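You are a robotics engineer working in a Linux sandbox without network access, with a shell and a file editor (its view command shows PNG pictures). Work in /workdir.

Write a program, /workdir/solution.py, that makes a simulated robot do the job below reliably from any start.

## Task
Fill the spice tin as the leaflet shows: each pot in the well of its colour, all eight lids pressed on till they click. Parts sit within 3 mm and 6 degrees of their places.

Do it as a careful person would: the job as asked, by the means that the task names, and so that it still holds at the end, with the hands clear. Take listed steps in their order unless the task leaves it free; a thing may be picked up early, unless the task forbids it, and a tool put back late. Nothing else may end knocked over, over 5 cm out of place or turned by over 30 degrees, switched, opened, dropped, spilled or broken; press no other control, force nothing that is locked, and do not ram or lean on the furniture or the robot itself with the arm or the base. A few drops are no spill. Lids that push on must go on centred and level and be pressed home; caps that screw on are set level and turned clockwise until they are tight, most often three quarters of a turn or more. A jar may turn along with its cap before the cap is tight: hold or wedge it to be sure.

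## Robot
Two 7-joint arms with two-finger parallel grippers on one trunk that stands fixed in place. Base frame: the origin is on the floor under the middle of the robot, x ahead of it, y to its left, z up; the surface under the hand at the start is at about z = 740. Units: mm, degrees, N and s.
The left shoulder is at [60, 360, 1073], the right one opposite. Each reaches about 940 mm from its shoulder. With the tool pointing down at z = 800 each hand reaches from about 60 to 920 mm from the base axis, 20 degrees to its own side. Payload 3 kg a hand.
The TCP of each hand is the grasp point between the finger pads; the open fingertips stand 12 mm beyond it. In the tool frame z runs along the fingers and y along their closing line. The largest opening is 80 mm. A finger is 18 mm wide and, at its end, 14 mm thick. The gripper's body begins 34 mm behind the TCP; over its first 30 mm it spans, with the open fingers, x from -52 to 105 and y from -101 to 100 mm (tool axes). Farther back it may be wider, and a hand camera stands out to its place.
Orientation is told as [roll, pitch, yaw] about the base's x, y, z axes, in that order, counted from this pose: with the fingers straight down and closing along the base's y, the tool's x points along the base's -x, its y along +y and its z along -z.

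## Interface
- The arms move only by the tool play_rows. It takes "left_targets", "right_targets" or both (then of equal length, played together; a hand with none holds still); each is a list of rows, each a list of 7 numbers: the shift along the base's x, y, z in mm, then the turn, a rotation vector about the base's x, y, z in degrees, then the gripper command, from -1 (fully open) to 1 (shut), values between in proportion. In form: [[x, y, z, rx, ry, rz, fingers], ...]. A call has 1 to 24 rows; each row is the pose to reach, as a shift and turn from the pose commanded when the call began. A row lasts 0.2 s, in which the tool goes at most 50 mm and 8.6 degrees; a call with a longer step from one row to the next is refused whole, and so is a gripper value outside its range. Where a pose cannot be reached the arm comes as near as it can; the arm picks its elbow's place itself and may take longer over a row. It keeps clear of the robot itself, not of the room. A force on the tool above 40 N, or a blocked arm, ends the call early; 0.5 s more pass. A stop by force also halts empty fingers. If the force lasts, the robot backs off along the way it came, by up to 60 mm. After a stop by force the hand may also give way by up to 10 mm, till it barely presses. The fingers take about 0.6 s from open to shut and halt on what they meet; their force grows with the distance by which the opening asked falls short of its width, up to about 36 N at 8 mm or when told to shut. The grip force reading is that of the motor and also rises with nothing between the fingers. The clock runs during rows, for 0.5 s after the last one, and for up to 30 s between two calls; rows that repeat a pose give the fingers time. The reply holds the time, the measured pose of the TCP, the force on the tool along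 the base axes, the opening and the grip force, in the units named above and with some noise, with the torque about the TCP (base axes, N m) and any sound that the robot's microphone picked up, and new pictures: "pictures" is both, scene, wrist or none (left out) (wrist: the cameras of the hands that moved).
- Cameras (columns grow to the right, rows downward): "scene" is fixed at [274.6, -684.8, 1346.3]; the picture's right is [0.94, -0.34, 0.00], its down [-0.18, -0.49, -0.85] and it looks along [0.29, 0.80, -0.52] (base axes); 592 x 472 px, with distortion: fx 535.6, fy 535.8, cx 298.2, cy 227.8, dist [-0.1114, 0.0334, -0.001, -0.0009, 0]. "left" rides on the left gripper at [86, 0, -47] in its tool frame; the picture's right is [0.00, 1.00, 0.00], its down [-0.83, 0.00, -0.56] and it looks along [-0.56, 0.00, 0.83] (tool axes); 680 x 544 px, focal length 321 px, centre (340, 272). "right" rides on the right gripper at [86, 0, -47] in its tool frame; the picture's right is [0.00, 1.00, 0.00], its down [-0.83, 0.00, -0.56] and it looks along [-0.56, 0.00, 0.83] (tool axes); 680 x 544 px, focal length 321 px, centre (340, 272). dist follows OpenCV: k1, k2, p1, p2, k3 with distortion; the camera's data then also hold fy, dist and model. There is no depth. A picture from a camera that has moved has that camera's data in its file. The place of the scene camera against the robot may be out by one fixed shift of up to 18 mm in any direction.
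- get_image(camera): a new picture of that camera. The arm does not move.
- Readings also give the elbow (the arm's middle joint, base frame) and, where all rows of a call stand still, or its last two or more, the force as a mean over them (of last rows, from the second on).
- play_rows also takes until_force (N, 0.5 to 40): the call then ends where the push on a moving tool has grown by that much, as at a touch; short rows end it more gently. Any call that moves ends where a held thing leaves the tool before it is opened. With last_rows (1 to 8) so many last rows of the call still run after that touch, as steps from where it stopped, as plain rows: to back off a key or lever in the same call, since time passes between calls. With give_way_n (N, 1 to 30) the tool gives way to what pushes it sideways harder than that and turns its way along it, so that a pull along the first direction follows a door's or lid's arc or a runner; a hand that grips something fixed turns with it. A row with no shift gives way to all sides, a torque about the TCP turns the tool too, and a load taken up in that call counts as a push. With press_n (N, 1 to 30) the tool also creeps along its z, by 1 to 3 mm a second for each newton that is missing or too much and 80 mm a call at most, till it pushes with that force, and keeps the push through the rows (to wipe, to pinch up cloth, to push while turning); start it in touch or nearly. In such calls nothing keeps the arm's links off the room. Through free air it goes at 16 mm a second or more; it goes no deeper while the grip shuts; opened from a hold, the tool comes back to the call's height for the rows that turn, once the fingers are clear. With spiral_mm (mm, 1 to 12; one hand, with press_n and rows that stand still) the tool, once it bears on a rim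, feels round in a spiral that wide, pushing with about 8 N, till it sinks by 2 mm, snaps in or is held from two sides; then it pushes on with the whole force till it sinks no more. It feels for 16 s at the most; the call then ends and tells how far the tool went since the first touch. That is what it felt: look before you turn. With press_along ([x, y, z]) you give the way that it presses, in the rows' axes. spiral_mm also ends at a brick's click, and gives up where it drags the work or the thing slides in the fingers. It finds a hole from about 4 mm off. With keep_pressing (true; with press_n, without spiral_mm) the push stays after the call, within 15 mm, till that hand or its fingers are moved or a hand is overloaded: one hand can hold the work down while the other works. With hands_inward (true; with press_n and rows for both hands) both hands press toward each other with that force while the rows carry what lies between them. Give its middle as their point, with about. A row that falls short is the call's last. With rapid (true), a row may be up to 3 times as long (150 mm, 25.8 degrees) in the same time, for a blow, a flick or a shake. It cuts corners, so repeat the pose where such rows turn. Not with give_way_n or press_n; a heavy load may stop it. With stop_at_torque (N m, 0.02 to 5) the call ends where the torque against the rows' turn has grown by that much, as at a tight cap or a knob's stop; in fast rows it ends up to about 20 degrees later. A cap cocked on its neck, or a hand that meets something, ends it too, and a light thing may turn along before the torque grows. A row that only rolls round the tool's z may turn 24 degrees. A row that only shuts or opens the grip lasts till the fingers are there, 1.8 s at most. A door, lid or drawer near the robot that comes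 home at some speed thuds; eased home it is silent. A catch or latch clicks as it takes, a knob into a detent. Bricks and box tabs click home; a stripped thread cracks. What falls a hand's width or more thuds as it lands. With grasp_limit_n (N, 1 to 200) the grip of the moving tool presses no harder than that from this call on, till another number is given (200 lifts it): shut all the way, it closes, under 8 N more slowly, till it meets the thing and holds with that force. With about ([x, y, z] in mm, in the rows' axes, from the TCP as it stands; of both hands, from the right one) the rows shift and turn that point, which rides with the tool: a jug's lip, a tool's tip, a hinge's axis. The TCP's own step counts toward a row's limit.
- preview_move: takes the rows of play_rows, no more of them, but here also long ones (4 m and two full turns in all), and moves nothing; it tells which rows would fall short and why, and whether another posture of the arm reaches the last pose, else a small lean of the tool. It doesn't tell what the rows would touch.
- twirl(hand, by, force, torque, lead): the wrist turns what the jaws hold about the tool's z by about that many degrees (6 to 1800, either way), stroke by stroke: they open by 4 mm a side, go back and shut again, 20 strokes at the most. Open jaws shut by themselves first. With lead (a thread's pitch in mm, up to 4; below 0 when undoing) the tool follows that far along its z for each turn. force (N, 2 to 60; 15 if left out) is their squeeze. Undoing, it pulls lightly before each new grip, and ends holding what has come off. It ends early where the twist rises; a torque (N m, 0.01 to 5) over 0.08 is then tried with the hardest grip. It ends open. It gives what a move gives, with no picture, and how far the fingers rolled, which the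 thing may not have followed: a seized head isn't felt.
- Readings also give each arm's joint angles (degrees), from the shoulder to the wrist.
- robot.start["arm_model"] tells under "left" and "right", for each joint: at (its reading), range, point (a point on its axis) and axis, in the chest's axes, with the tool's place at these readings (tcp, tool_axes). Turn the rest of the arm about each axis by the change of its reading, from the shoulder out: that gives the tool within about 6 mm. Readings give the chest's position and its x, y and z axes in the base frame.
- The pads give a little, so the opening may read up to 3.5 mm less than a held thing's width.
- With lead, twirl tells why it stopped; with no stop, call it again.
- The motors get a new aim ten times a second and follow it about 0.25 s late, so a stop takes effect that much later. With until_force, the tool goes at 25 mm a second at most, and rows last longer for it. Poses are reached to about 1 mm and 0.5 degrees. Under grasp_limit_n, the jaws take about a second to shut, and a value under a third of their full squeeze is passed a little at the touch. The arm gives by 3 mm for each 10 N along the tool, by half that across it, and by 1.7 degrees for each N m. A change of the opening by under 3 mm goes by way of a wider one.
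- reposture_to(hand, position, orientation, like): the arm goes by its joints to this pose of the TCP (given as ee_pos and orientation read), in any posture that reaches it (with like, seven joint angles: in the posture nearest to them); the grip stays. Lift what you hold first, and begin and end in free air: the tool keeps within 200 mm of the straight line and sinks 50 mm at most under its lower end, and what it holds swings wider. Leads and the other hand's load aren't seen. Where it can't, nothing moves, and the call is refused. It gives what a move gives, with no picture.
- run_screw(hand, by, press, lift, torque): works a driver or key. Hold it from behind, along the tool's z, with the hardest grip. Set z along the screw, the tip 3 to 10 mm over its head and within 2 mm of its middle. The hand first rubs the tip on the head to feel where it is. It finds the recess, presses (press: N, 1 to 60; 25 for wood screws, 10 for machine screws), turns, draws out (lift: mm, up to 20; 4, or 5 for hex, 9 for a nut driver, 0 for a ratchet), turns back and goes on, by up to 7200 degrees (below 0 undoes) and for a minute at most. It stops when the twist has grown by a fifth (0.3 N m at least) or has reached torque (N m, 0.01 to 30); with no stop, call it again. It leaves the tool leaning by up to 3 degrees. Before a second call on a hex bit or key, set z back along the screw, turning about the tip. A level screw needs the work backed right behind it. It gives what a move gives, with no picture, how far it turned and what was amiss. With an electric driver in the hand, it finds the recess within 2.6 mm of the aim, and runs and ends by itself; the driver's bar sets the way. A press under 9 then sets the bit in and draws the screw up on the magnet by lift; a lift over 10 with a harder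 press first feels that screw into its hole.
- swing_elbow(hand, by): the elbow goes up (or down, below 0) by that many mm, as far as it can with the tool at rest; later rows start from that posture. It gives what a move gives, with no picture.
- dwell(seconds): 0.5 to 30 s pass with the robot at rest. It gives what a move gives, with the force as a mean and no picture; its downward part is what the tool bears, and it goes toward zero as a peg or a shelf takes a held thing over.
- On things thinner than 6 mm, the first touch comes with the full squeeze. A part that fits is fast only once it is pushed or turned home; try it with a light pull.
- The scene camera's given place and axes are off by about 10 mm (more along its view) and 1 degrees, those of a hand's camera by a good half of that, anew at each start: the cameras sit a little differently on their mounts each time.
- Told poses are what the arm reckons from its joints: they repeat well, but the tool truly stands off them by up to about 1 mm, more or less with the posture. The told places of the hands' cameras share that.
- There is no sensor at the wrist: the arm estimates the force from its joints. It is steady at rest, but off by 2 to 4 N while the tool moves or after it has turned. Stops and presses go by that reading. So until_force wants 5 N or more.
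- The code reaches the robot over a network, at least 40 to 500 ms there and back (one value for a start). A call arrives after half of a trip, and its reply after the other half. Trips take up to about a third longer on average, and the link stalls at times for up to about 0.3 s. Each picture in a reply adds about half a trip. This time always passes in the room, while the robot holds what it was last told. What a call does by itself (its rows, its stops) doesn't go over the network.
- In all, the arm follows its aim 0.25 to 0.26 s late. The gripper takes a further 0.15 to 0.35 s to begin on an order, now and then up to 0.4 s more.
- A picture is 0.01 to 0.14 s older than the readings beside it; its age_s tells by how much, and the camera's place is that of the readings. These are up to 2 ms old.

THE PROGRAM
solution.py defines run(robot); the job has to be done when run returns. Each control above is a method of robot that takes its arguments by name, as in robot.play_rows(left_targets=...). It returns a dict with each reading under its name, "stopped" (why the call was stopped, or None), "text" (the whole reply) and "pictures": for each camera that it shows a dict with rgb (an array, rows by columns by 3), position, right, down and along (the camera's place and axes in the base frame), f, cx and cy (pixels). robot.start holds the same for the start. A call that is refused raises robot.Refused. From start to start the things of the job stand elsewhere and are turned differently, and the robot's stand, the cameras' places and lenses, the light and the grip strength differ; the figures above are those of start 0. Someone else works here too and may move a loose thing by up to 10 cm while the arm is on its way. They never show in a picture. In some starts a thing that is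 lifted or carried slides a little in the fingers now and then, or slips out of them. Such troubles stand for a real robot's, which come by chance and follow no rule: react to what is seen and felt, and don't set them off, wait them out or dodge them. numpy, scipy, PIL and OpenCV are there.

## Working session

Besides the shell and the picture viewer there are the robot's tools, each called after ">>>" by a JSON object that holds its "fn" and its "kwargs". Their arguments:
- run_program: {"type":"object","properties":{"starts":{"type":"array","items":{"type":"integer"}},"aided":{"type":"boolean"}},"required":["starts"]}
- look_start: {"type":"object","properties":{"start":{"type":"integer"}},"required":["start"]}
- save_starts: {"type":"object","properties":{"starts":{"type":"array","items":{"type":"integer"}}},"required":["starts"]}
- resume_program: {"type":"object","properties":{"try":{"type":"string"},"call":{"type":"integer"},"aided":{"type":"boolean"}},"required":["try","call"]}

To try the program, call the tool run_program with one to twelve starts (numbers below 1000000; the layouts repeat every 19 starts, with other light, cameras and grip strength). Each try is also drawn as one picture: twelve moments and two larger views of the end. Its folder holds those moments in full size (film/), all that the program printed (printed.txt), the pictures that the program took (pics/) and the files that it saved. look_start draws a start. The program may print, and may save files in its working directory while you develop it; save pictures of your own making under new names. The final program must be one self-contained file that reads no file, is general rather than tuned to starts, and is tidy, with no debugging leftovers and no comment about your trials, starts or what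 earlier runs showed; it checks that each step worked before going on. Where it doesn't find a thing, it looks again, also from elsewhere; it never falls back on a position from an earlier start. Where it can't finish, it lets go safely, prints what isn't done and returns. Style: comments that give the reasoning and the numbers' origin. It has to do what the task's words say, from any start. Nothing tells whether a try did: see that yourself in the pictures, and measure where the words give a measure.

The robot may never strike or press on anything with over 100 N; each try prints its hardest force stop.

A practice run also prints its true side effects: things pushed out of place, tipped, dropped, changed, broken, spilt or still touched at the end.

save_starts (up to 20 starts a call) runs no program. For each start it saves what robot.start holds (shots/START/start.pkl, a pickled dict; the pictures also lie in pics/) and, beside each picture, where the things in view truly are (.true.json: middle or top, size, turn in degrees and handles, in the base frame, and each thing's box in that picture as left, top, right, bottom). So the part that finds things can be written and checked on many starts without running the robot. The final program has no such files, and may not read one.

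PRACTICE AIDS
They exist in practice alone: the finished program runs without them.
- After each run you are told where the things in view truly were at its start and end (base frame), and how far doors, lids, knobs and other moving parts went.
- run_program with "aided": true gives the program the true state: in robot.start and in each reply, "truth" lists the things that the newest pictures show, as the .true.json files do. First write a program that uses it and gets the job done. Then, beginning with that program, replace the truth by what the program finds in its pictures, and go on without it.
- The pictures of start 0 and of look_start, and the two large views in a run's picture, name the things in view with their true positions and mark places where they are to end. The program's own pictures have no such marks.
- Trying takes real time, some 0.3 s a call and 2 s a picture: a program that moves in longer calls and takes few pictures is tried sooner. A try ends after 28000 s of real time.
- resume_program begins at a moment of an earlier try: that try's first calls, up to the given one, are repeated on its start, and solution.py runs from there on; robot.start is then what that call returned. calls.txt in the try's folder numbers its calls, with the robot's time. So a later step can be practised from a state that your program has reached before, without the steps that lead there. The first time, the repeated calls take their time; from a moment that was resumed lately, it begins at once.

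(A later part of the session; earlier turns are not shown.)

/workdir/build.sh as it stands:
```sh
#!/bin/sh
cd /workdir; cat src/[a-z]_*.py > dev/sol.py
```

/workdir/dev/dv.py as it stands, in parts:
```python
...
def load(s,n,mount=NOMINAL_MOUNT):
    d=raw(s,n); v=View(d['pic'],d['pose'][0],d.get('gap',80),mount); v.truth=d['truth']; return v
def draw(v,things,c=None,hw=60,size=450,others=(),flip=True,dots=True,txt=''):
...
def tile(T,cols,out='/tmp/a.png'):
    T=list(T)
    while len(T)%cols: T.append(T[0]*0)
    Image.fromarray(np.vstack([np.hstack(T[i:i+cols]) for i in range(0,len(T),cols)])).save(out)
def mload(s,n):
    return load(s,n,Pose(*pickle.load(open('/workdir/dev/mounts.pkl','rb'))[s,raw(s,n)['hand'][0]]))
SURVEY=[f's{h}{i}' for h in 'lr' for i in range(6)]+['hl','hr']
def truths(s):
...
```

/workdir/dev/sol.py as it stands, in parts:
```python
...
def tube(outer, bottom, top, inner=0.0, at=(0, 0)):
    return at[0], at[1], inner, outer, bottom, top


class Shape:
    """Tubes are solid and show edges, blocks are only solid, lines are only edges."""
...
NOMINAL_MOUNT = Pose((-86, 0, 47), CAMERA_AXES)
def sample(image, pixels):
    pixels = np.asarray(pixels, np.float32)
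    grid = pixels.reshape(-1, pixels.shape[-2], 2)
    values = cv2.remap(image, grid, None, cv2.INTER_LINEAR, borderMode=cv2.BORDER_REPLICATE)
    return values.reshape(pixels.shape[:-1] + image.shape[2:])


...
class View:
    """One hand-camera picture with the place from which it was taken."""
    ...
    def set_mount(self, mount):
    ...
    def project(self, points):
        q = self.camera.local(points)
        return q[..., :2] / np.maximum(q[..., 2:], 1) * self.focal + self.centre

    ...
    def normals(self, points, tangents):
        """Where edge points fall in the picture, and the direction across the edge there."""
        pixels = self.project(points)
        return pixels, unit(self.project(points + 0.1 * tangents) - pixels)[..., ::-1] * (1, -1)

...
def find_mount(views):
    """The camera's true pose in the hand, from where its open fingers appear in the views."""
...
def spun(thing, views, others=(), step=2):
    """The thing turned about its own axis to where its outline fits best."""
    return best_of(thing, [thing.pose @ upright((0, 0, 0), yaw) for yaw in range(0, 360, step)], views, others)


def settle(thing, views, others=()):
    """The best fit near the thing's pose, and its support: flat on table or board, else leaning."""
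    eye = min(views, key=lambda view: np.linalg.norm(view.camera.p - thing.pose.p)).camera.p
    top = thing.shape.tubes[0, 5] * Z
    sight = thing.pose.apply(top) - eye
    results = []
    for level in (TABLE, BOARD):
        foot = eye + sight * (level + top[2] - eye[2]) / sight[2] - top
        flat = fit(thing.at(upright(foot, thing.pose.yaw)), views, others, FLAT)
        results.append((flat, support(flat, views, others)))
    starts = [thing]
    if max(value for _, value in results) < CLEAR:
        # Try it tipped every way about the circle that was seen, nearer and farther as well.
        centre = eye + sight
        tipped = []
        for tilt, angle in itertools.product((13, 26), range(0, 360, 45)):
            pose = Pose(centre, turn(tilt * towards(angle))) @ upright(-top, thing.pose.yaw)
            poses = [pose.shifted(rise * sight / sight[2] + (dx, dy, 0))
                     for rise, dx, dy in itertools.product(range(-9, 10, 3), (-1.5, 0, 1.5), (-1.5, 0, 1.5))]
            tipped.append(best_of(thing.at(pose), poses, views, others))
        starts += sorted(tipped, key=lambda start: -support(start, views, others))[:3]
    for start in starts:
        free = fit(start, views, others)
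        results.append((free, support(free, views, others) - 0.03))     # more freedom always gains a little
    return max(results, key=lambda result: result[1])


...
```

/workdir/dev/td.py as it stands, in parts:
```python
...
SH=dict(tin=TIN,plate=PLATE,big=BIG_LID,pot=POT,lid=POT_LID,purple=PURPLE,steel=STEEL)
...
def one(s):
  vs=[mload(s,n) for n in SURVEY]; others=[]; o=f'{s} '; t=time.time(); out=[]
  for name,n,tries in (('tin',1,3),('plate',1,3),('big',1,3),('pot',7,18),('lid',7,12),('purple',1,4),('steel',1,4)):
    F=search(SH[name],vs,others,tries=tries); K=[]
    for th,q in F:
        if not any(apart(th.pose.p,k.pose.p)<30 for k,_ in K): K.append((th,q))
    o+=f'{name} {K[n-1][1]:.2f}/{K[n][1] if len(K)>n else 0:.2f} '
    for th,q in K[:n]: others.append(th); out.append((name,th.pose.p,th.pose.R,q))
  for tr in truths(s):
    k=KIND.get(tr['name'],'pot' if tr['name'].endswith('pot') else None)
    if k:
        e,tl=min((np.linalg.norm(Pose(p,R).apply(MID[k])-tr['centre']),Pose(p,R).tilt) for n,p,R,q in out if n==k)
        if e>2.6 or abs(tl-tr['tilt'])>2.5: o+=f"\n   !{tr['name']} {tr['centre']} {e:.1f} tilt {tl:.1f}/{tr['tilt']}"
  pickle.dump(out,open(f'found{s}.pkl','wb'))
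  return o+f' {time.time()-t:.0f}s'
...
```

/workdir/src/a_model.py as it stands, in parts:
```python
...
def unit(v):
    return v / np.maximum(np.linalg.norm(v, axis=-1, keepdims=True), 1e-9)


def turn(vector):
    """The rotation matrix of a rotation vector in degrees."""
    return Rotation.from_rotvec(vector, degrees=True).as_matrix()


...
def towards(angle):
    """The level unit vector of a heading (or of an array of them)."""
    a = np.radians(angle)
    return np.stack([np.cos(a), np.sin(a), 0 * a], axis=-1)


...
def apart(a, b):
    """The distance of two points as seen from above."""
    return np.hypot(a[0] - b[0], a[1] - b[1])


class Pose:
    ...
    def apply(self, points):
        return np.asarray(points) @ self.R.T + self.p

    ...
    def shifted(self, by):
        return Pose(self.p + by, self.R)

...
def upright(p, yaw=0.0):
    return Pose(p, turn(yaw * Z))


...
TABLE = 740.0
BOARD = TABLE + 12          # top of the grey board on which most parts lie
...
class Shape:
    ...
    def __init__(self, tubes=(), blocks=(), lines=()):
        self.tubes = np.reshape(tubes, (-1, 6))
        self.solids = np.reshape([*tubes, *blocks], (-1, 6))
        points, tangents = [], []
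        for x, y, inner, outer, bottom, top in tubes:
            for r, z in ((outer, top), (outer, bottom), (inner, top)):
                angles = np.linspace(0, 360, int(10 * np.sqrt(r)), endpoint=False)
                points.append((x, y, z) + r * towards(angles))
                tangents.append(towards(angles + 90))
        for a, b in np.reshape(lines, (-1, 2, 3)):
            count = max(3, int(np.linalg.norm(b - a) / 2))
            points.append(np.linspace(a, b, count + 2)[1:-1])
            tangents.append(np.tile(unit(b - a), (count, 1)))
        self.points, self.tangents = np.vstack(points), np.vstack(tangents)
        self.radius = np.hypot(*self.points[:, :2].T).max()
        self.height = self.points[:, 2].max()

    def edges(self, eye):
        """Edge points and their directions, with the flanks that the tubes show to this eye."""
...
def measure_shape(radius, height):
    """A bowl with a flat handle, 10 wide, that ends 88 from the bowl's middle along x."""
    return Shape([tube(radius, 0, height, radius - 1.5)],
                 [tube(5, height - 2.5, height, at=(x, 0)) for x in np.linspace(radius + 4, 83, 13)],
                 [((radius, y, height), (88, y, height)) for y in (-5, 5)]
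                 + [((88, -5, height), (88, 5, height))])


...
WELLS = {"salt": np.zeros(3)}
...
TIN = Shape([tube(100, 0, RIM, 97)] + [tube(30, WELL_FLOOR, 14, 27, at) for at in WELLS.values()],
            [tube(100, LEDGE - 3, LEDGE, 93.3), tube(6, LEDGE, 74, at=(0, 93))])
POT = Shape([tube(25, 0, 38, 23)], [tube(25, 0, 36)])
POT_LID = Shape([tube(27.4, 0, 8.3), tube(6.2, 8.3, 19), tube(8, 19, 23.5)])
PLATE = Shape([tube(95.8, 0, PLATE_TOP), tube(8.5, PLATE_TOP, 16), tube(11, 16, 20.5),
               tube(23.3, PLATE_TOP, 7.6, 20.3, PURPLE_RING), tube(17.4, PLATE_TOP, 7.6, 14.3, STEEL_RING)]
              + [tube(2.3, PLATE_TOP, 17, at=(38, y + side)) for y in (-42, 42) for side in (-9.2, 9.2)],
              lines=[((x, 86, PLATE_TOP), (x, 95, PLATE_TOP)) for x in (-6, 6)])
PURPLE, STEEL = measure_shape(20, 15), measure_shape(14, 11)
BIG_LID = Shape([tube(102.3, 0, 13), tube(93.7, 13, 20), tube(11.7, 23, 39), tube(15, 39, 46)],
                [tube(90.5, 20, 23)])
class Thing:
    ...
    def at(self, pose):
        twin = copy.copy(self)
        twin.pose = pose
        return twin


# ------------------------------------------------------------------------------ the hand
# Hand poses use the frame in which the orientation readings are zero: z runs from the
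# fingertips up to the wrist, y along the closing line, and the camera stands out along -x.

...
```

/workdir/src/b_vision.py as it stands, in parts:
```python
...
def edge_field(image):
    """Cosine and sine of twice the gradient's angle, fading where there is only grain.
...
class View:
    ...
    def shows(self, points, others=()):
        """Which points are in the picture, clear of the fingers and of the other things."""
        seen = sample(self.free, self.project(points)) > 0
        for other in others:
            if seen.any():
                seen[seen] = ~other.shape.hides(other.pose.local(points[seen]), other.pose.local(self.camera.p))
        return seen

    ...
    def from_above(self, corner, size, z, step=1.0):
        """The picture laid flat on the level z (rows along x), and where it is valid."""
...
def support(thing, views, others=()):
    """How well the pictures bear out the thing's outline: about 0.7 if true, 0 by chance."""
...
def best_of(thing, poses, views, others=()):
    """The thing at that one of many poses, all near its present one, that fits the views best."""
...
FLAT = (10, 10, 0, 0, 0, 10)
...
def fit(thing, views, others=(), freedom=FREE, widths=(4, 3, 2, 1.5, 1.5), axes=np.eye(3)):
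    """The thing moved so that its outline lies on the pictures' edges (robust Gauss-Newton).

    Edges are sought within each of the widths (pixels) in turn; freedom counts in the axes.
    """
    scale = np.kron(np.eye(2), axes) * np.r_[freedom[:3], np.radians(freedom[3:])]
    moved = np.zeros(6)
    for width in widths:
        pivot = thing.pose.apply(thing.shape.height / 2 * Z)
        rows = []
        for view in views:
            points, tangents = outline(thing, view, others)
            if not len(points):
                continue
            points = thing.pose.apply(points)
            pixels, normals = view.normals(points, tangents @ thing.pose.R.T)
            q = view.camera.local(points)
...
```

```bash
cd /workdir; cat > src/c_find.py <<'E'


# ----------------------------------------------------------------------- finding the parts

# Support of true parts is 0.6 to 0.85; that of a part's outline on a look-alike is under 0.6.
CLEAR, LIKELY = 0.65, 0.5


def ring_centres(view, radius, z):
    """Where the view shows something like a circle of this radius on the level z, and how well."""
    step = 1.0 if radius < 50 else 2.0
    corner = view.camera.p[:2] - 400 * step ** 0.5          # farther off, the view is too slanting
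    flat, valid = view.from_above(corner, (int(800 / step ** 0.5),) * 2, z, step)
    field = edge_field(flat) * valid[..., None]
    half = int(radius / step) + 3
    rows, columns = np.mgrid[-half:half + 1, -half:half + 1]
    ring = np.exp(-(np.hypot(rows, columns) - radius / step) ** 2 / 1.5)
    angle = 2 * np.arctan2(rows, columns)
    score = sum(cv2.filter2D(field[..., i], -1, wave(angle) * ring / ring.sum(), borderType=cv2.BORDER_CONSTANT)
                for i, wave in enumerate((np.cos, np.sin)))
    peaks = np.argwhere((score == cv2.dilate(score, np.ones((21, 21)))) & (score > 0.2))
    return [(score[tuple(peak)], np.r_[corner + step * peak, z]) for peak in peaks]


def explains(thing, eye, centre):
    """Whether a circle seen from the eye about this centre is just one of the thing's own."""
    tubes = thing.shape.tubes
    axis_points = thing.pose.apply(np.linspace(tubes[:, [0, 1, 4]], tubes[:, [0, 1, 5]], 4))
    return np.linalg.norm(np.cross(axis_points - eye, unit(centre - eye)), axis=-1).min() < 9


def nearest_views(views, point, others=(), count=4):
    """The nearest views, those first in which the point's surroundings are free to see."""
    around = point + 20 * towards(np.arange(0, 360, 45))
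    return sorted(views, key=lambda view: np.linalg.norm(view.camera.p - point)
                  - 400 * view.shows(around, others).mean())[:count]


def spun(thing, views, others=()):
    """The thing turned about its own axis to where its outline fits best."""
    if thing.shape.round:
        return thing
    return best_of(thing, [thing.pose @ upright((0, 0, 0), yaw) for yaw in range(360)], views, others)


def settle(thing, views, others=(), tipped=True):
    """The best fit near the thing's pose, and its support: flat on table or board, else leaning."""
    eye, top = views[0].camera.p, thing.shape.tubes[0, 5] * Z
    sight = thing.pose.apply(top) - eye
    results = []
    for level in (TABLE, BOARD):
        foot = eye + sight * (level + top[2] - eye[2]) / sight[2] - top
        flat = fit(thing.at(upright(foot, thing.pose.yaw)), views, others, FLAT)
        results.append((flat, support(flat, views, others)))
    starts = [thing]
    if tipped and max(value for _, value in results) < CLEAR:
        # Try it tipped every way about the circle that was seen, nearer and farther as well.
        shifts = [rise * sight / sight[2] + (dx, dy, 0)
                  for rise in range(-9, 10, 3) for dx in (-1.5, 0, 1.5) for dy in (-1.5, 0, 1.5)]
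        leaning = []
        for tilt, angle in itertools.product((12, 24), range(0, 360, 45)):
            pose = Pose(eye + sight, turn(tilt * towards(angle))) @ upright(-top, thing.pose.yaw)
            leaning.append(best_of(thing.at(pose), [pose.shifted(by) for by in shifts], views, others))
        starts += sorted(leaning, key=lambda start: -support(start, views, others))[:3]
    for start in starts:
        free = fit(spun(start, views, others), views, others)
        results.append((free, support(free, views, others) - 0.04))     # freedom alone gains this much
    return max(results, key=lambda result: result[1])


def search(shapes, views, others=(), levels=((TABLE + BOARD) / 2,)):
    """One thing for each of the shapes, as far as the views show them, none of them an 'other'.

    Each sighting of a shape's main circle is fitted in several views. Clear cases are taken
    at once; the doubtful rest is then also tried tipped, and competes by support.
    """
    wanted, found = list(shapes), []
    sightings = [(value, shape, view.camera.p, centre)
                 for shape in dict.fromkeys(shapes) for view in views for level in levels
                 for value, centre in ring_centres(view, shape.tubes[0, 3], level + shape.tubes[0, 5])]
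    sightings.sort(key=lambda sighting: -sighting[0])

    def take(thing):
        middle = thing.middle
        if thing.shape in wanted and not any(np.linalg.norm(middle - old.middle) < 22
                                             for old in (*found, *others) if old.shape is not TIN):
            wanted.remove(thing.shape)
            found.append(thing)

    for tipped in (False, True):
        doubtful = []
        for _, shape, eye, centre in sightings:
            known, tried = [*others, *found], [thing for thing, _ in doubtful if thing.shape is shape]
            if shape not in wanted or len(tried) > 9 or any(explains(old, eye, centre) for old in known):
                continue
            if sum(explains(old, eye, centre) for old in tried) > 1:
                continue
            known = [old for old in known if apart(old.pose.p, centre) < old.shape.radius + shape.radius + 90]
            near = nearest_views(views, centre, known)
            slope = (centre - eye) / (centre - eye)[2]
            poses = [Pose(centre - shape.tubes[0, 5] * Z + rise * slope) for rise in range(-12, 13)]
            thing = best_of(Thing("", shape, poses[12]), poses, near, known)
            thing, value = settle(spun(thing, near, known), near, known, tipped)
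            if value > CLEAR:
                take(thing)
            else:
                doubtful.append((thing, value))
    for thing, value in sorted(doubtful, key=lambda result: -result[1]):
        if value > LIKELY:
            take(thing)
    return found
E
python - <<'E'
s=open('/workdir/src/a_model.py').read()
s=s.replace('''        self.height = self.points[:, 2].max()
''','''        self.height = self.points[:, 2].max()
        self.round = not self.solids[:, :2].any()
''')
s=s.replace('''        twin.pose = pose
        return twin
''','''        twin.pose = pose
        return twin

    @property
    def middle(self):
        return self.pose.apply(self.shape.height / 2 * Z)
''')
open('/workdir/src/a_model.py','w').write(s)
s=open('/workdir/src/b_vision.py').read()
s=s.replace("pivot = thing.pose.apply(thing.shape.height / 2 * Z)","pivot = thing.middle")
open('/workdir/src/b_vision.py','w').write(s)
s=open('/workdir/dev/td.py').read()
a=s.index("  for name,n,tries"); b=s.index("  for tr in truths")
s=s[:a]+'''  F=search([TIN,PLATE,BIG_LID],vs); F+=search([POT]*7+[POT_LID]*7+[PURPLE,STEEL],vs,F)
  for name,sh in SH.items():
    Q=[]
    for th in F:
      if th.shape is sh:
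        oth=[x for x in F if x is not th]; q=support(th,nearest_views(vs,th.middle,oth),oth); Q.append(q); out.append((name,th.pose.p,th.pose.R,q))
    if sh.radius<90: o+=f'{name}{len(Q)} {min(Q+[9]):.2f} '
'''+s[b:]
s=s.replace("e,tl=min((np","e,tl=min([(999,0)]+[(np").replace("if n==k)","if n==k])")
open('/workdir/dev/td.py','w').write(s)
E
./build.sh; cd dev; OMP_NUM_THREADS=1 python td.py
```

```text
19 pot7 0.60 lid7 0.62 purple1 0.82 steel1 0.76  14s
20 pot7 0.64 lid7 0.64 purple1 0.84 steel1 0.77  15s
21 pot6 0.64 lid7 0.60 purple1 0.82 steel1 0.81 
   !salt pot [510.0, 498.0, 759.0] 1.6 tilt 3.4/0
   !dal pot [600.0, 499.0, 759.0] 90.3 tilt 3.4/0
   !cumin pot [433.0, -384.0, 759.0] 1.3 tilt 3.3/0 17s
22 pot7 0.65 lid7 0.66 purple1 0.82 steel1 0.76  12s
23 pot7 0.68 lid7 0.66 purple1 0.79 steel1 0.81  13s
24 pot7 0.65 lid7 0.62 purple1 0.83 steel1 0.79 
   !salt pot [506.0, 548.0, 759.0] 1.6 tilt 3.3/0 14s
25 pot7 0.58 lid7 0.67 purple1 0.83 steel1 0.81 
   !dal pot [571.0, 633.0, 765.0] 12.8 tilt 21.3/17 12s
26 pot7 0.61 lid7 0.64 purple1 0.80 steel1 0.71  17s
27 pot7 0.69 lid7 0.60 purple1 0.79 steel1 0.78  14s
28 pot7 0.69 lid7 0.64 purple1 0.83 steel1 0.78 
   !pot lid [523.0, 68.0, 761.0] 1.4 tilt 18.2/21 14s
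29 pot7 0.68 lid7 0.65 purple1 0.80 steel0 9.00 
   !small steel measure [915.0, 276.0, 757.0] 999.0 tilt 0.0/0 19s
30 pot7 0.69 lid7 0.65 purple1 0.83 steel1 0.74  12s
31 pot7 0.67 lid7 0.64 purple1 0.82 steel1 0.80 
   !salt pot [571.0, 503.0, 759.0] 1.7 tilt 3.2/0 12s
32 pot7 0.65 lid7 0.67 purple1 0.76 steel1 0.80  10s
33 pot6 0.65 lid7 0.62 purple1 0.83 steel1 0.75 
   !mustard pot [612.0, 331.0, 771.0] 191.4 tilt 0.0/0
   !pot lid [505.0, 359.0, 764.0] 1.2 tilt 3.0/0 16s
34 pot7 0.63 lid7 0.66 purple1 0.83 steel1 0.80  17s
35 pot7 0.62 lid7 0.63 purple1 0.80 steel1 0.79  16s
36 pot7 0.60 lid7 0.65 purple1 0.80 steel1 0.69  16s
37 pot7 0.61 lid7 0.69 purple1 0.79 steel1 0.74  14s
```

```bash
cd /workdir/dev; cat > rz.py <<'E'
from dv import *
from td import SH
from scipy.ndimage import maximum_filter
def grad(v):
    if not hasattr(v,'gx'): v.gx=cv2.Sobel(v.image,-1,1,0,ksize=1); v.gy=cv2.Sobel(v.image,-1,0,1,ksize=1)
def rzmap(th,v,rs,zs,at=(0,0)):
    grad(v); a=np.arange(0,360,10.); P=np.r_[at,0]+rs[None,:,None,None]*towards(a)+zs[:,None,None,None]*Z
    px,n=v.normals(th.pose.apply(P),towards(a+90)@th.pose.R.T)
    g=np.linalg.norm(sample(v.gx,px)*n[...,:1]+sample(v.gy,px)*n[...,1:],axis=-1)
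    return (np.sqrt(g)*sample(v.free,px)).mean(-1)
def pk(M,rs,zs,n=6):
    I=np.argwhere(M==maximum_filter(M,5)); I=sorted(I,key=lambda i:-M[tuple(i)])[:n]
    return [(round(float(rs[j]),1),round(float(zs[i]),1),round(float(M[i,j]/M.max()),2)) for i,j in I]
if __name__=='__main__':
  R=dict(pot=(np.arange(20,28,.2),np.arange(-3,42,.4)),lid=(np.arange(4,30,.2),np.arange(-3,27,.4)),tin=(np.arange(90,103,.2),np.arange(55,80,.4)),purple=(np.arange(15,23,.2),np.arange(-3,18,.4)),steel=(np.arange(10,17,.2),np.arange(-3,14,.4)),big=(np.arange(86,105,.2),np.arange(-3,26,.4)),plate=(np.arange(92,99,.2),np.arange(-3,7,.4)))
  M={k:0 for k in R}
  for s in (19,22,23,27,30,32,34):
    vs=[mload(s,n) for n in SURVEY+['t0','t1','t2','t3']]
    for n,p,Rm,q in pickle.load(open(f'found{s}.pkl','rb')):
        th=Thing('',SH[n],Pose(p,Rm))
        for v in nearest_views(vs,th.middle,count=5): M[n]=M[n]+rzmap(th,v,*R[n])
  for n in R: print(n,pk(M[n],*R[n]))
  T=[]
  for s,c in ((21,(600,499,759)),(25,(571,633,765)),(33,(612,331,771))):
    vs=[mload(s,n) for n in SURVEY]; th=Thing('',POT,Pose(np.array(c)-19*Z))
    T+=[draw(v,[th],c,45,300,txt=f'{support(th,[v]):.2f}',dots=False) for v in nearest_views(vs,th.middle)]
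  tile(T,6)
E
python rz.py
```

```text
pot [(24.4, 36.6, 1.0), (24.8, 1.8, 0.73)]
lid [(7.2, 23.4, 1.0), (7.8, 22.2, 1.0), (27.6, 7.0, 0.82), (6.6, 8.6, 0.74), (24.8, 2.6, 0.52), (16.2, 26.2, 0.36)]
tin [(100.0, 75.0, 1.0), (96.8, 75.8, 0.93), (93.2, 62.2, 0.74), (96.6, 62.6, 0.61), (100.2, 55.4, 0.49)]
purple [(19.2, 14.2, 1.0), (15.0, 1.0, 0.73)]
steel [(14.2, 11.4, 1.0), (10.0, 3.8, 0.81)]
big [(102.6, 12.6, 1.0), (90.8, 22.6, 0.81), (96.8, 14.6, 0.77), (94.0, 20.2, 0.68)]
plate [(96.0, 3.4, 1.0)]
```

View /tmp/a.png

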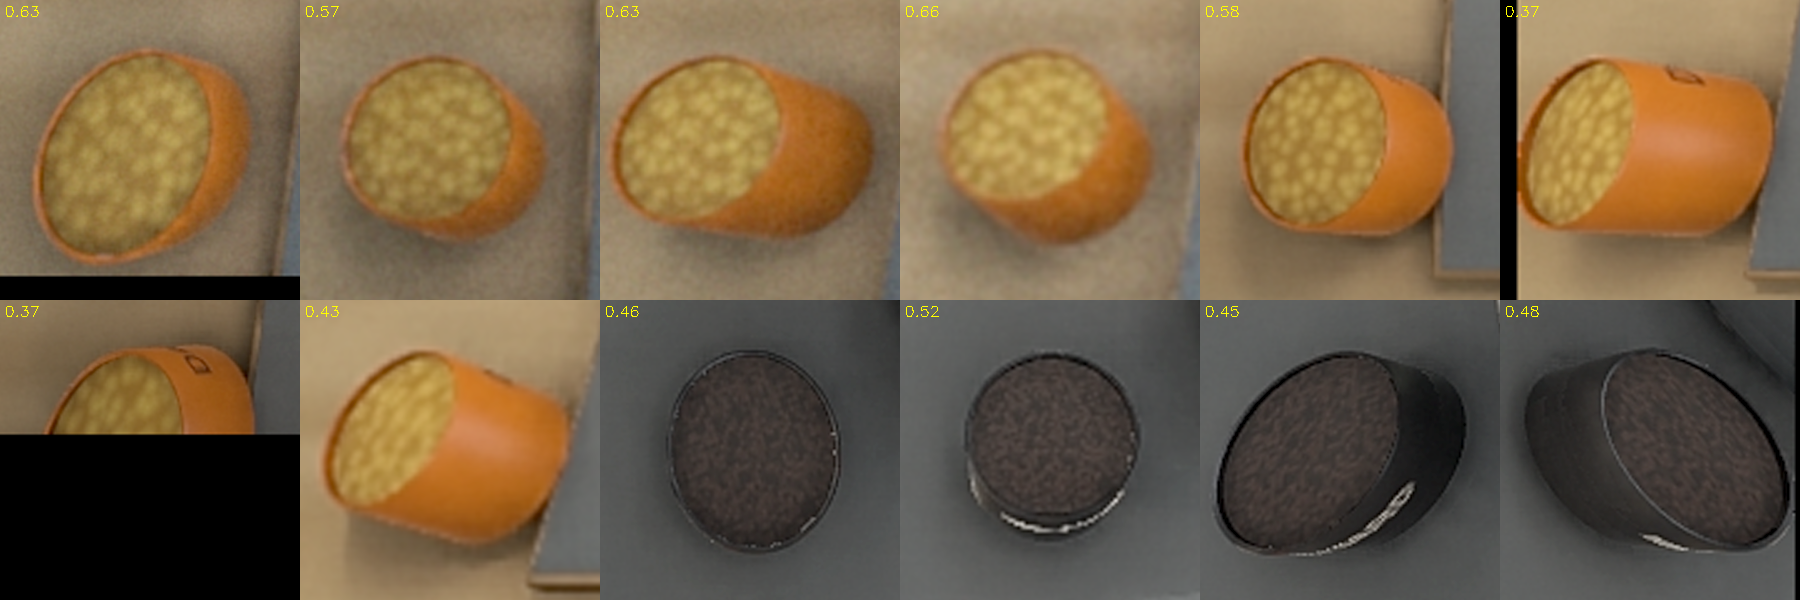

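```bash
cd /workdir/dev; cat > opt.py <<'E'
from dv import *
from td import SH
import copy
D={k:[] for k in SH}
for s in (19,22,23,27,30,32,34):
    vs=[mload(s,n) for n in SURVEY+['t0','t1']]
    for n,p,Rm,q in pickle.load(open(f'found{s}.pkl','rb')):
        th=Thing('',SH[n],Pose(p,Rm)); D[n].append((th.pose,nearest_views(vs,th.middle)))
def opt(n,mk,x):
    x=np.array(x,float)
    f=lambda x:(lambda sh:np.mean([support(Thing('',sh,p),v) for p,v in D[n]]))(mk(*x))
    b=f(x); b0=b
    for st in (.8,.4,.2):
        D[n]=[(fit(Thing('',mk(*x),p),v,freedom=FLAT,widths=(2,1.5)).pose,v) for p,v in D[n]]; b=f(x)
        for rep in range(3):
            for i in range(len(x)):
                for sg in (1,-1):
                    y=x.copy(); y[i]+=sg*st; c=f(y)
                    if c>b: x,b=y,c; break
    print(n,x,round(b0,3),round(b,3))
opt('pot',lambda r,b,t,i:Shape([tube(r,b,t,i)],[tube(r,b,35)]),[24.8,1.8,37.5,23.3])
opt('lid',lambda r,b,t,rs,rh,hb,ht:Shape([tube(r,b,t),tube(rs,8.3,19),tube(rh,hb,ht)]),[27.4,0,8.3,6.2,8,19,23.5])
E
python opt.py; python - <<'E'
from dv import *
T=[]
import glob
def ld(f):
    d=pickle.load(open(f,'rb')); return View(d['pic'],d['pose'][0],80,NOMINAL_MOUNT)
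for pat,c,sh,yaw in (('steelL',(704.5,354,752),STEEL,-3),('purpleR',(662,22,752),PURPLE,14)):
    vs=[ld(f) for f in sorted(glob.glob(f'../runs/003_start14/{pat}*.pkl'))]; m,q=find_mount(vs)
    for v in vs: v.set_mount(m)
    th=fit(Thing('',sh,upright(c,yaw)),vs,freedom=FLAT); print(len(vs),th.pose.p)
    T+=[draw(v,[th],th.pose.apply([30,0,5]),60,600) for v in vs[-3:]]
tile(T,3)
E
```

```text
pot [24.4  1.4 37.9 24.3] 0.766 0.813
lid [27.8  4.2  6.5  6.4  7.2 19.8 23.9] 0.69 0.736
3 [704.14 353.91 752.  ]
3 [661.7   22.68 752.  ]
```

View /tmp/a.png

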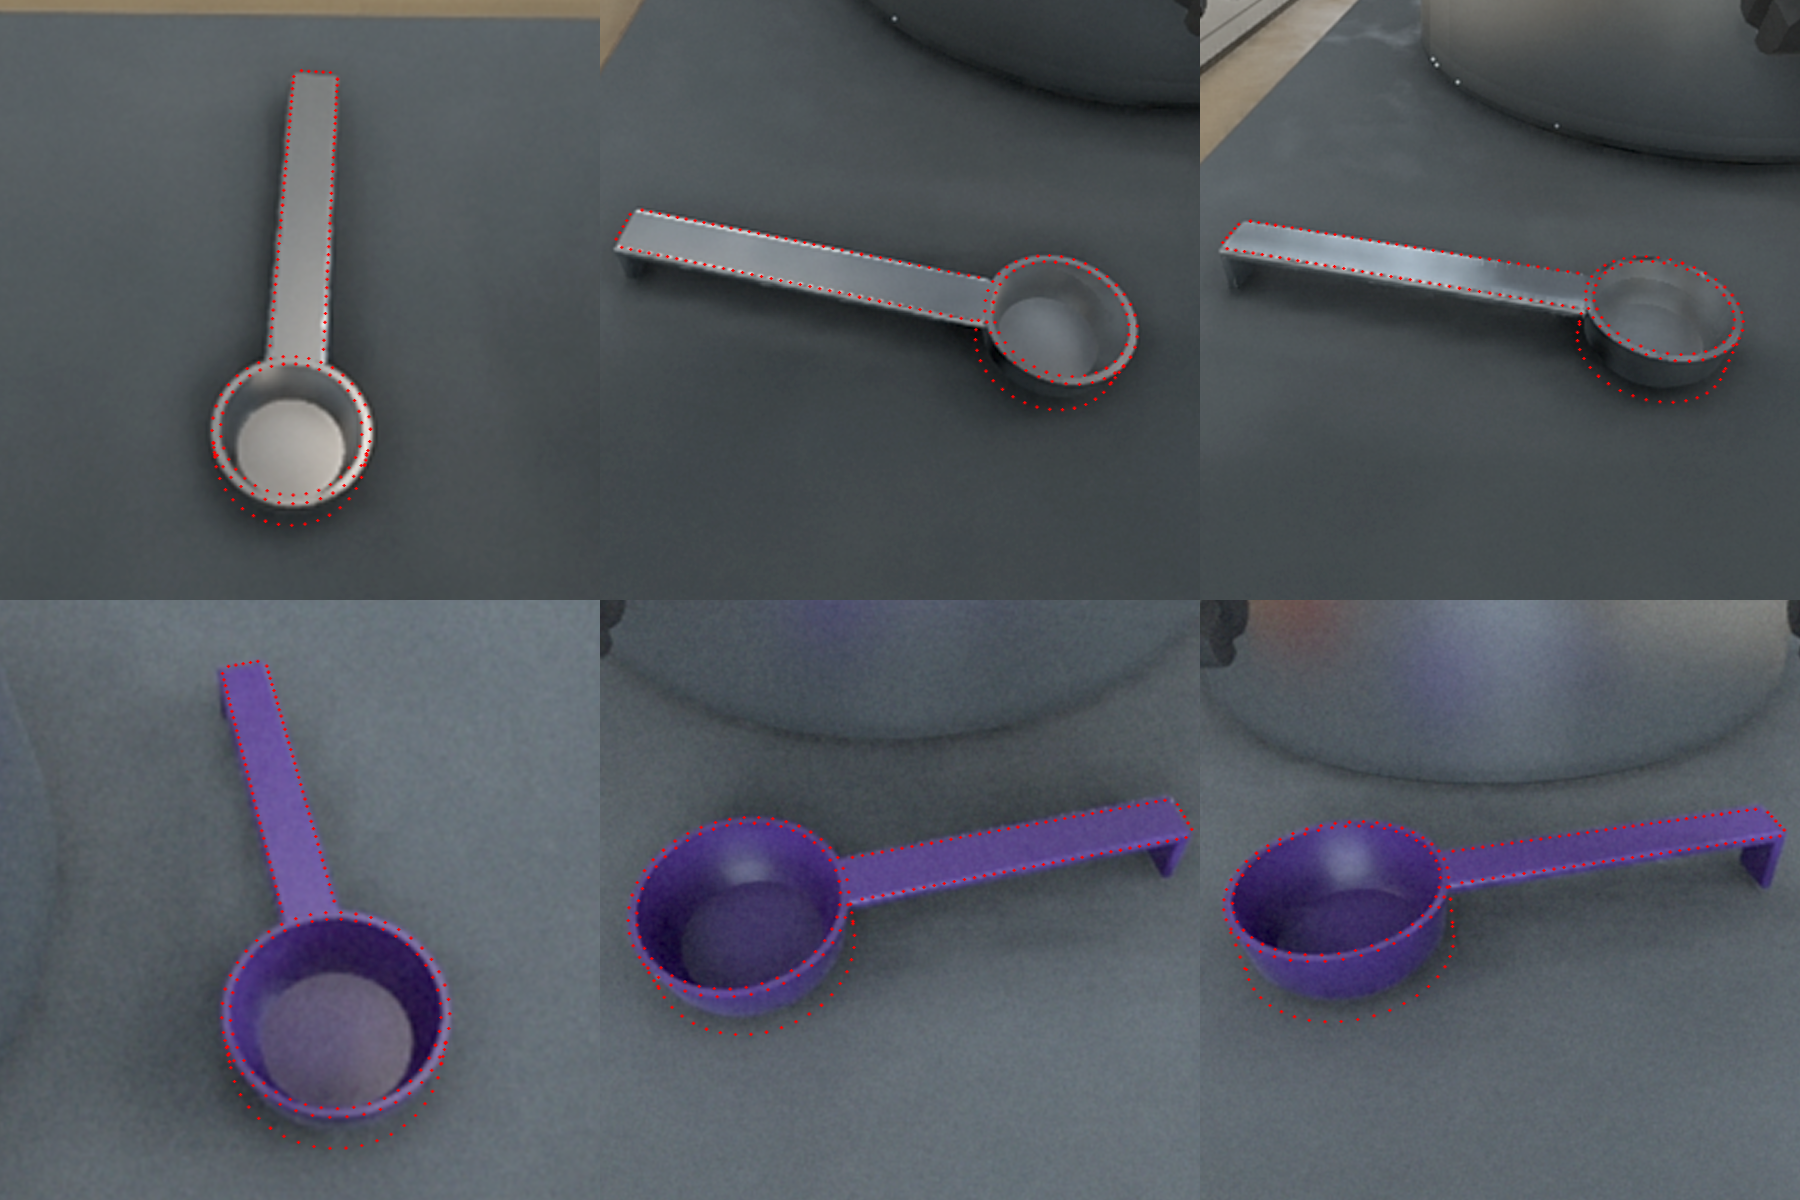

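```bash
cd /workdir; python - <<'E'
s=open('/workdir/src/a_model.py').read()
s=s.replace("POT = Shape([tube(25, 0, 38, 23)], [tube(25, 0, 36)])","POT = Shape([tube(24.7, 1.4, 37.8, 23.4)], [tube(24.7, 1.4, 36)])")
s=s.replace("tube(27.4, 0, 8.3), tube(6.2, 8.3, 19), tube(8, 19, 23.5)","tube(27.5, 1, 7.8), tube(6.4, 8.3, 19.8), tube(7.7, 19.8, 23.6)")
s=s.replace("Shape([tube(radius, 0, height, radius - 1.5)],","Shape([tube(radius, height - 1.5, height, radius - 1.6)],")
s=s.replace("measure_shape(20, 15), measure_shape(14, 11)","measure_shape(19.5, 14.8), measure_shape(14.2, 11)")
open('/workdir/src/a_model.py','w').write(s)
s=open('/workdir/src/c_find.py').read()
s=s.replace("len(tried) > 9","len(tried) > 24")
s+='''

def warmth(colours):
    """High for the wooden table, low for the grey board and the wall, whatever the exposure."""
    return (colours[..., 0] - colours[..., 2]) / (colours[..., 0] + colours[..., 2] + 1)


def run_about(good, start):
    """First and last index of the run of true values about start, bridging gaps under 15."""
    marks = np.r_[np.flatnonzero(good), start]
    marks.sort()
    run = next(part for part in np.split(marks, np.flatnonzero(np.diff(marks) > 15) + 1) if start in part)
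    return np.array([run[0], run[-1]])


def furniture(view, tin):
    """The x and y ranges of the board under the tin, and the y range of the table, as far as seen."""
    corner, size = np.round(tin.pose.p[:2] - (330, 700)), (530, 1400)
    flat, valid = view.from_above(corner, size, BOARD)
    tone = np.ma.array(warmth(flat), mask=~valid)
    # Board lies just in front of the tin, and bare table at the near end of this window.
    board, wood = np.ma.median(tone[150:220, 550:850]), np.ma.median(tone[:70, 450:950])
    is_board = abs(tone - board) < 0.35 * abs(wood - board)
    along_x = run_about((is_board[:, 400:1000].mean(1) > 0.15).filled(False), 200)
    along_y = run_about((is_board[along_x[0]:along_x[0] + 110].mean(0) > 0.2).filled(False), 700)
    is_table = (abs(tone - wood) < 0.4 * abs(wood - board))[:along_x[0]]
    table = run_about((is_table.mean(0) > 0.15).filled(False), 700)
    return corner[0] + along_x, corner[1] + along_y, corner[1] + table


def colour_of(points, views, others):
    """Median red/green, blue/green and brightness (log scale) of the points in the views."""
    colours = [sample(view.image, view.project(points))[view.shows(points, others)] for view in views]
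    red, green, blue = np.log(np.median(np.vstack([*colours, (128, 128, 128)]), 0) + 8)
    return np.array([red - green, blue - green, green / 2])
'''
open('/workdir/src/c_find.py','w').write(s)
E
./build.sh; cd dev; OMP_NUM_THREADS=1 python td.py | grep -v 'pot7 0.[6-9]. lid7 0.[6-9]. purple1 .... steel1 ....  ..s'; cat > col.py <<'E'
from dv import *
from td import SH
C={};W={};S={}
a=np.arange(0,360,20)
for s in range(19,38):
    vs=[mload(s,n) for n in SURVEY]; F=[Thing(n,SH[n],Pose(p,R)) for n,p,R,q in pickle.load(open(f'found{s}.pkl','rb'))]; tr=truths(s); tin=F[0]
    l=furniture(vs[-2],tin); r=furniture(vs[-1],tin); print(s,l[0],r[0],r[1][0],l[1][1],'size',np.diff(l[0]),l[1][1]-r[1][0],'end',l[2][1]-l[1][1],r[2][0]-r[1][0])
    tin=tin.at(upright(tin.pose.p,[t['yaw'] for t in tr if 'tin' in t['name']][0]))
    for t in tr:
        if t['name'].endswith(' pot'):
            n=t['name'][:-4]; th=min(F,key=lambda f:apart(f.pose.p,t['centre'])); nv=nearest_views(vs,th.middle)
            C.setdefault(n,[]).append(colour_of(th.pose.apply(np.r_[18*towards(a),10*towards(a)]+36.5*Z),nv,F))
            S.setdefault(n,[]).append(colour_of(th.pose.apply(np.r_[25*towards(a)+10*Z,25*towards(a)+28*Z]),nv,F))
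            W.setdefault(n,[]).append(colour_of(tin.pose.apply(20*towards(a)+WELLS[n]+8*Z),nearest_views(vs,tin.middle),F))
for n in C: print(n,*[(np.mean(D[n],0),np.std(D[n],0)) for D in (C,S,W)])
E
python col.py | sed 's/array//g'
```

```text
27 pot7 0.74 lid7 0.64 purple1 0.84 steel1 0.83 
   !small steel measure [799.0, 195.0, 757.0] 1.6 tilt 11.6/0 16s
28 pot7 0.74 lid7 0.68 purple1 0.85 steel1 0.80  9s
29 pot7 0.73 lid7 0.64 purple1 0.82 steel0 9.00 
   !small steel measure [915.0, 276.0, 757.0] 999.0 tilt 0.0/0 28s
30 pot7 0.75 lid7 0.68 purple1 0.86 steel1 0.69 
   !small steel measure [541.0, 466.0, 752.0] 44.2 tilt 0.0/8 10s
32 pot7 0.74 lid7 0.68 purple1 0.81 steel1 0.84  9s
36 pot7 0.68 lid7 0.66 purple1 0.85 steel1 0.76  8s
37 pot7 0.69 lid7 0.71 purple1 0.84 steel1 0.78  8s
19 [537. 873.] [539. 934.] -244.0 605.0 size [336.] 849.0 end 150.0 424.0
20 [486. 820.] [489. 884.] -296.0 554.0 size [334.] 850.0 end 163.0 -169.0
21 [488. 822.] [489. 885.] -400.0 455.0 size [334.] 855.0 end 165.0 -163.0
22 [487. 821.] [487. 884.] -347.0 505.0 size [334.] 852.0 end 163.0 -167.0
23 [487. 821.] [487. 878.] -296.0 568.0 size [334.] 864.0 end 151.0 -168.0
24 [487. 821.] [479. 884.] -345.0 505.0 size [334.] 850.0 end 162.0 -168.0
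25 [538. 871.] [537. 934.] -245.0 605.0 size [333.] 850.0 end 155.0 -171.0
26 [486. 821.] [487. 831.] -244.0 605.0 size [335.] 849.0 end 134.0 424.0
27 [537. 869.] [538. 872.] -446.0 407.0 size [332.] 853.0 end 167.0 -164.0
28 [539. 874.] [529. 920.] -301.0 556.0 size [335.] 857.0 end 161.0 -163.0
29 [587. 919.] [586. 983.] -196.0 656.0 size [332.] 852.0 end 126.0 426.0
30 [587. 923.] [588. 984.] -296.0 554.0 size [336.] 850.0 end 161.0 -169.0
31 [487. 840.] [487. 819.] -404.0 454.0 size [353.] 858.0 end 165.0 -162.0
32 [588. 922.] [586. 960.] -345.0 530.0 size [334.] 875.0 end 137.0 -168.0
33 [487. 822.] [487. 884.] -246.0 606.0 size [335.] 852.0 end 140.0 426.0
34 [487. 821.] [486. 820.] -346.0 504.0 size [334.] 850.0 end 162.0 -169.0
35 [537. 872.] [536. 934.] -346.0 503.0 size [335.] 849.0 end 163.0 -168.0
36 [486. 821.] [487. 821.] 225.0 711.0 size [335.] 486.0 end 19.0 0.0
37 [593. 927.] [593. 989.] -349.0 505.0 size [334.] 854.0 end 162.0 -166.0
salt (([ 0.  , -0.02,  2.59]), ([0.04, 0.04, 0.06])) (([ 0.01, -0.05,  2.44]), ([0.04, 0.05, 0.08])) (([ 0.  , -0.02,  2.48]), ([0.04, 0.04, 0.07]))
chilli (([ 0.81, -0.16,  2.01]), ([0.04, 0.04, 0.05])) (([ 0.67, -0.14,  1.98]), ([0.1 , 0.12, 0.07])) (([ 0.57, -0.04,  2.03]), ([0.19, 0.05, 0.17]))
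turmeric (([ 0.31, -1.15,  2.43]), ([0.04, 0.06, 0.06])) (([ 0.17, -1.04,  2.35]), ([0.05, 0.18, 0.07])) (([ 0.18, -1.16,  2.31]), ([0.03, 0.15, 0.08]))
mustard (([ 0.09, -0.02,  1.96]), ([0.04, 0.04, 0.05])) (([ 0.07, -0.1 ,  1.9 ]), ([0.1 , 0.1 , 0.11])) (([0.01, 0.02, 1.82]), ([0.04, 0.04, 0.07]))
curry leaf (([-0.19, -0.42,  2.21]), ([0.04, 0.04, 0.04])) (([-0.37, -0.47,  2.21]), ([0.13, 0.09, 0.05])) (([-0.57, -0.55,  2.19]), ([0.16, 0.13, 0.07]))
dal (([ 0.25, -0.79,  2.42]), ([0.04, 0.05, 0.05])) (([ 0.53, -0.74,  2.19]), ([0.06, 0.18, 0.08])) (([ 0.55, -0.5 ,  2.09]), ([0.07, 0.13, 0.07]))
cumin (([ 0.14, -0.18,  2.17]), ([0.04, 0.04, 0.04])) (([ 0.24, -0.26,  2.06]), ([0.07, 0.12, 0.07])) (([ 0.18, -0.1 ,  2.07]), ([0.06, 0.06, 0.11]))
```

```bash
cd /workdir/dev; python - <<'E'
from dv import *
import fcal
st=pickle.load(open('../shots/0/start.pkl','rb'))
for h in('left','right'):
    m=st['arm_model'][h]; k=[x for x in m if isinstance(m[x],list) and isinstance(m[x][0],dict)][0]; print(h,[j['range'] for j in m[k]])
print([k for k in st])
seen=set()
for s in range(19,38):
    for t in truths(s):
        if not any(w in t['name'] for w in('pot','tin','measure','plate','lid')) and t['name'] not in seen: seen.add(t['name']); print(s,{k:t[k] for k in('name','centre','size','yaw','tilt','foot_top_z')})
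for s,x0 in ((29,587),(19,537),(37,593),(31,487),(36,487)):
    A,B=[fcal.load(s,n) for n in('sl3','sl4')]; a,b=[mload(s,n) for n in('sl3','sl4')]
    m=[(x.queryIdx,x.trainIdx) for x,y in cv2.BFMatcher().knnMatch(A['de'],B['de'],k=2) if x.distance<.75*y.distance]; P=[]
    for i,j in m:
        da=a.camera.R@A['rays'][i]; db=b.camera.R@B['rays'][j]; t,r,*_=np.linalg.lstsq(np.c_[da,-db],b.camera.p-a.camera.p,rcond=None)
        p=a.camera.p+t[0]*da
        if len(r) and r[0]<.5 and 760<p[2]<1000 and x0+360<p[0]<x0+600: P.append(p)
    P=np.array(P); r=least_squares(lambda c:c[0]+c[1]*(P[:,2]-740)+c[2]*(P[:,1]-P[:,1].mean())-P[:,0]+x0,[400,.3,0],loss='cauchy'); print(s,len(P),r.x)
E
```

```text
Traceback (most recent call last):
  File "<stdin>", line 5, in <module>
IndexError: list index out of range
```

```bash
cd /workdir/dev; python - <<'E'
from dv import *
import fcal
st=pickle.load(open('../shots/0/start.pkl','rb'))
print(st['arm_model']['left']['range'])
print([k for k in st])
seen=set()
for s in range(19,38):
    for t in truths(s):
        if not any(w in t['name'] for w in('pot','tin','measure','plate','lid')) and t['name'] not in seen: seen.add(t['name']); print(s,{k:t[k] for k in('name','centre','size','yaw','tilt','foot_top_z')})
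for s,x0 in ((29,587),(19,537),(37,593),(31,487),(36,487)):
    A,B=[fcal.load(s,n) for n in('sl3','sl4')]; a,b=[mload(s,n) for n in('sl3','sl4')]
    m=[(x.queryIdx,x.trainIdx) for x,y in cv2.BFMatcher().knnMatch(A['de'],B['de'],k=2) if x.distance<.75*y.distance]; P=[]
    for i,j in m:
        da=a.camera.R@A['rays'][i]; db=b.camera.R@B['rays'][j]; t,r,*_=np.linalg.lstsq(np.c_[da,-db],b.camera.p-a.camera.p,rcond=None)
        p=a.camera.p+t[0]*da
        if len(r) and r[0]<.5 and 760<p[2]<1000 and x0+360<p[0]<x0+600: P.append(p)
    P=np.array(P); r=least_squares(lambda c:c[0]+c[1]*(P[:,2]-740)+c[2]*(P[:,1]-P[:,1].mean())-P[:,0]+x0,[400,.3,0],loss='cauchy'); print(s,len(P),r.x)
E
```

```text
[[-164.0, 164.0], [-99.0, 99.0], [-164.0, 164.0], [6.0, 174.0], [-164.0, 164.0], [-33.0, 179.0], [-209.0, 119.0]]
['stopped', 'text', 'time_s', 'left_ee_pos', 'left_orientation', 'left_force', 'left_moment', 'left_finger_gap', 'left_grasp_force', 'left_joint angles', 'left_elbow', 'right_ee_pos', 'right_orientation', 'right_force', 'right_moment', 'right_finger_gap', 'right_grasp_force', 'right_joint angles', 'right_elbow', 'chest position', 'chest axes', 'pictures', 'arm_model']
29 58 [374.12   0.59   0.04]
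19 34 [381.82   0.58   0.04]
37 31 [370.16   0.59   0.06]
31 57 [364.37   0.57   0.03]
36 45 [372.01   0.57  -0.06]
```

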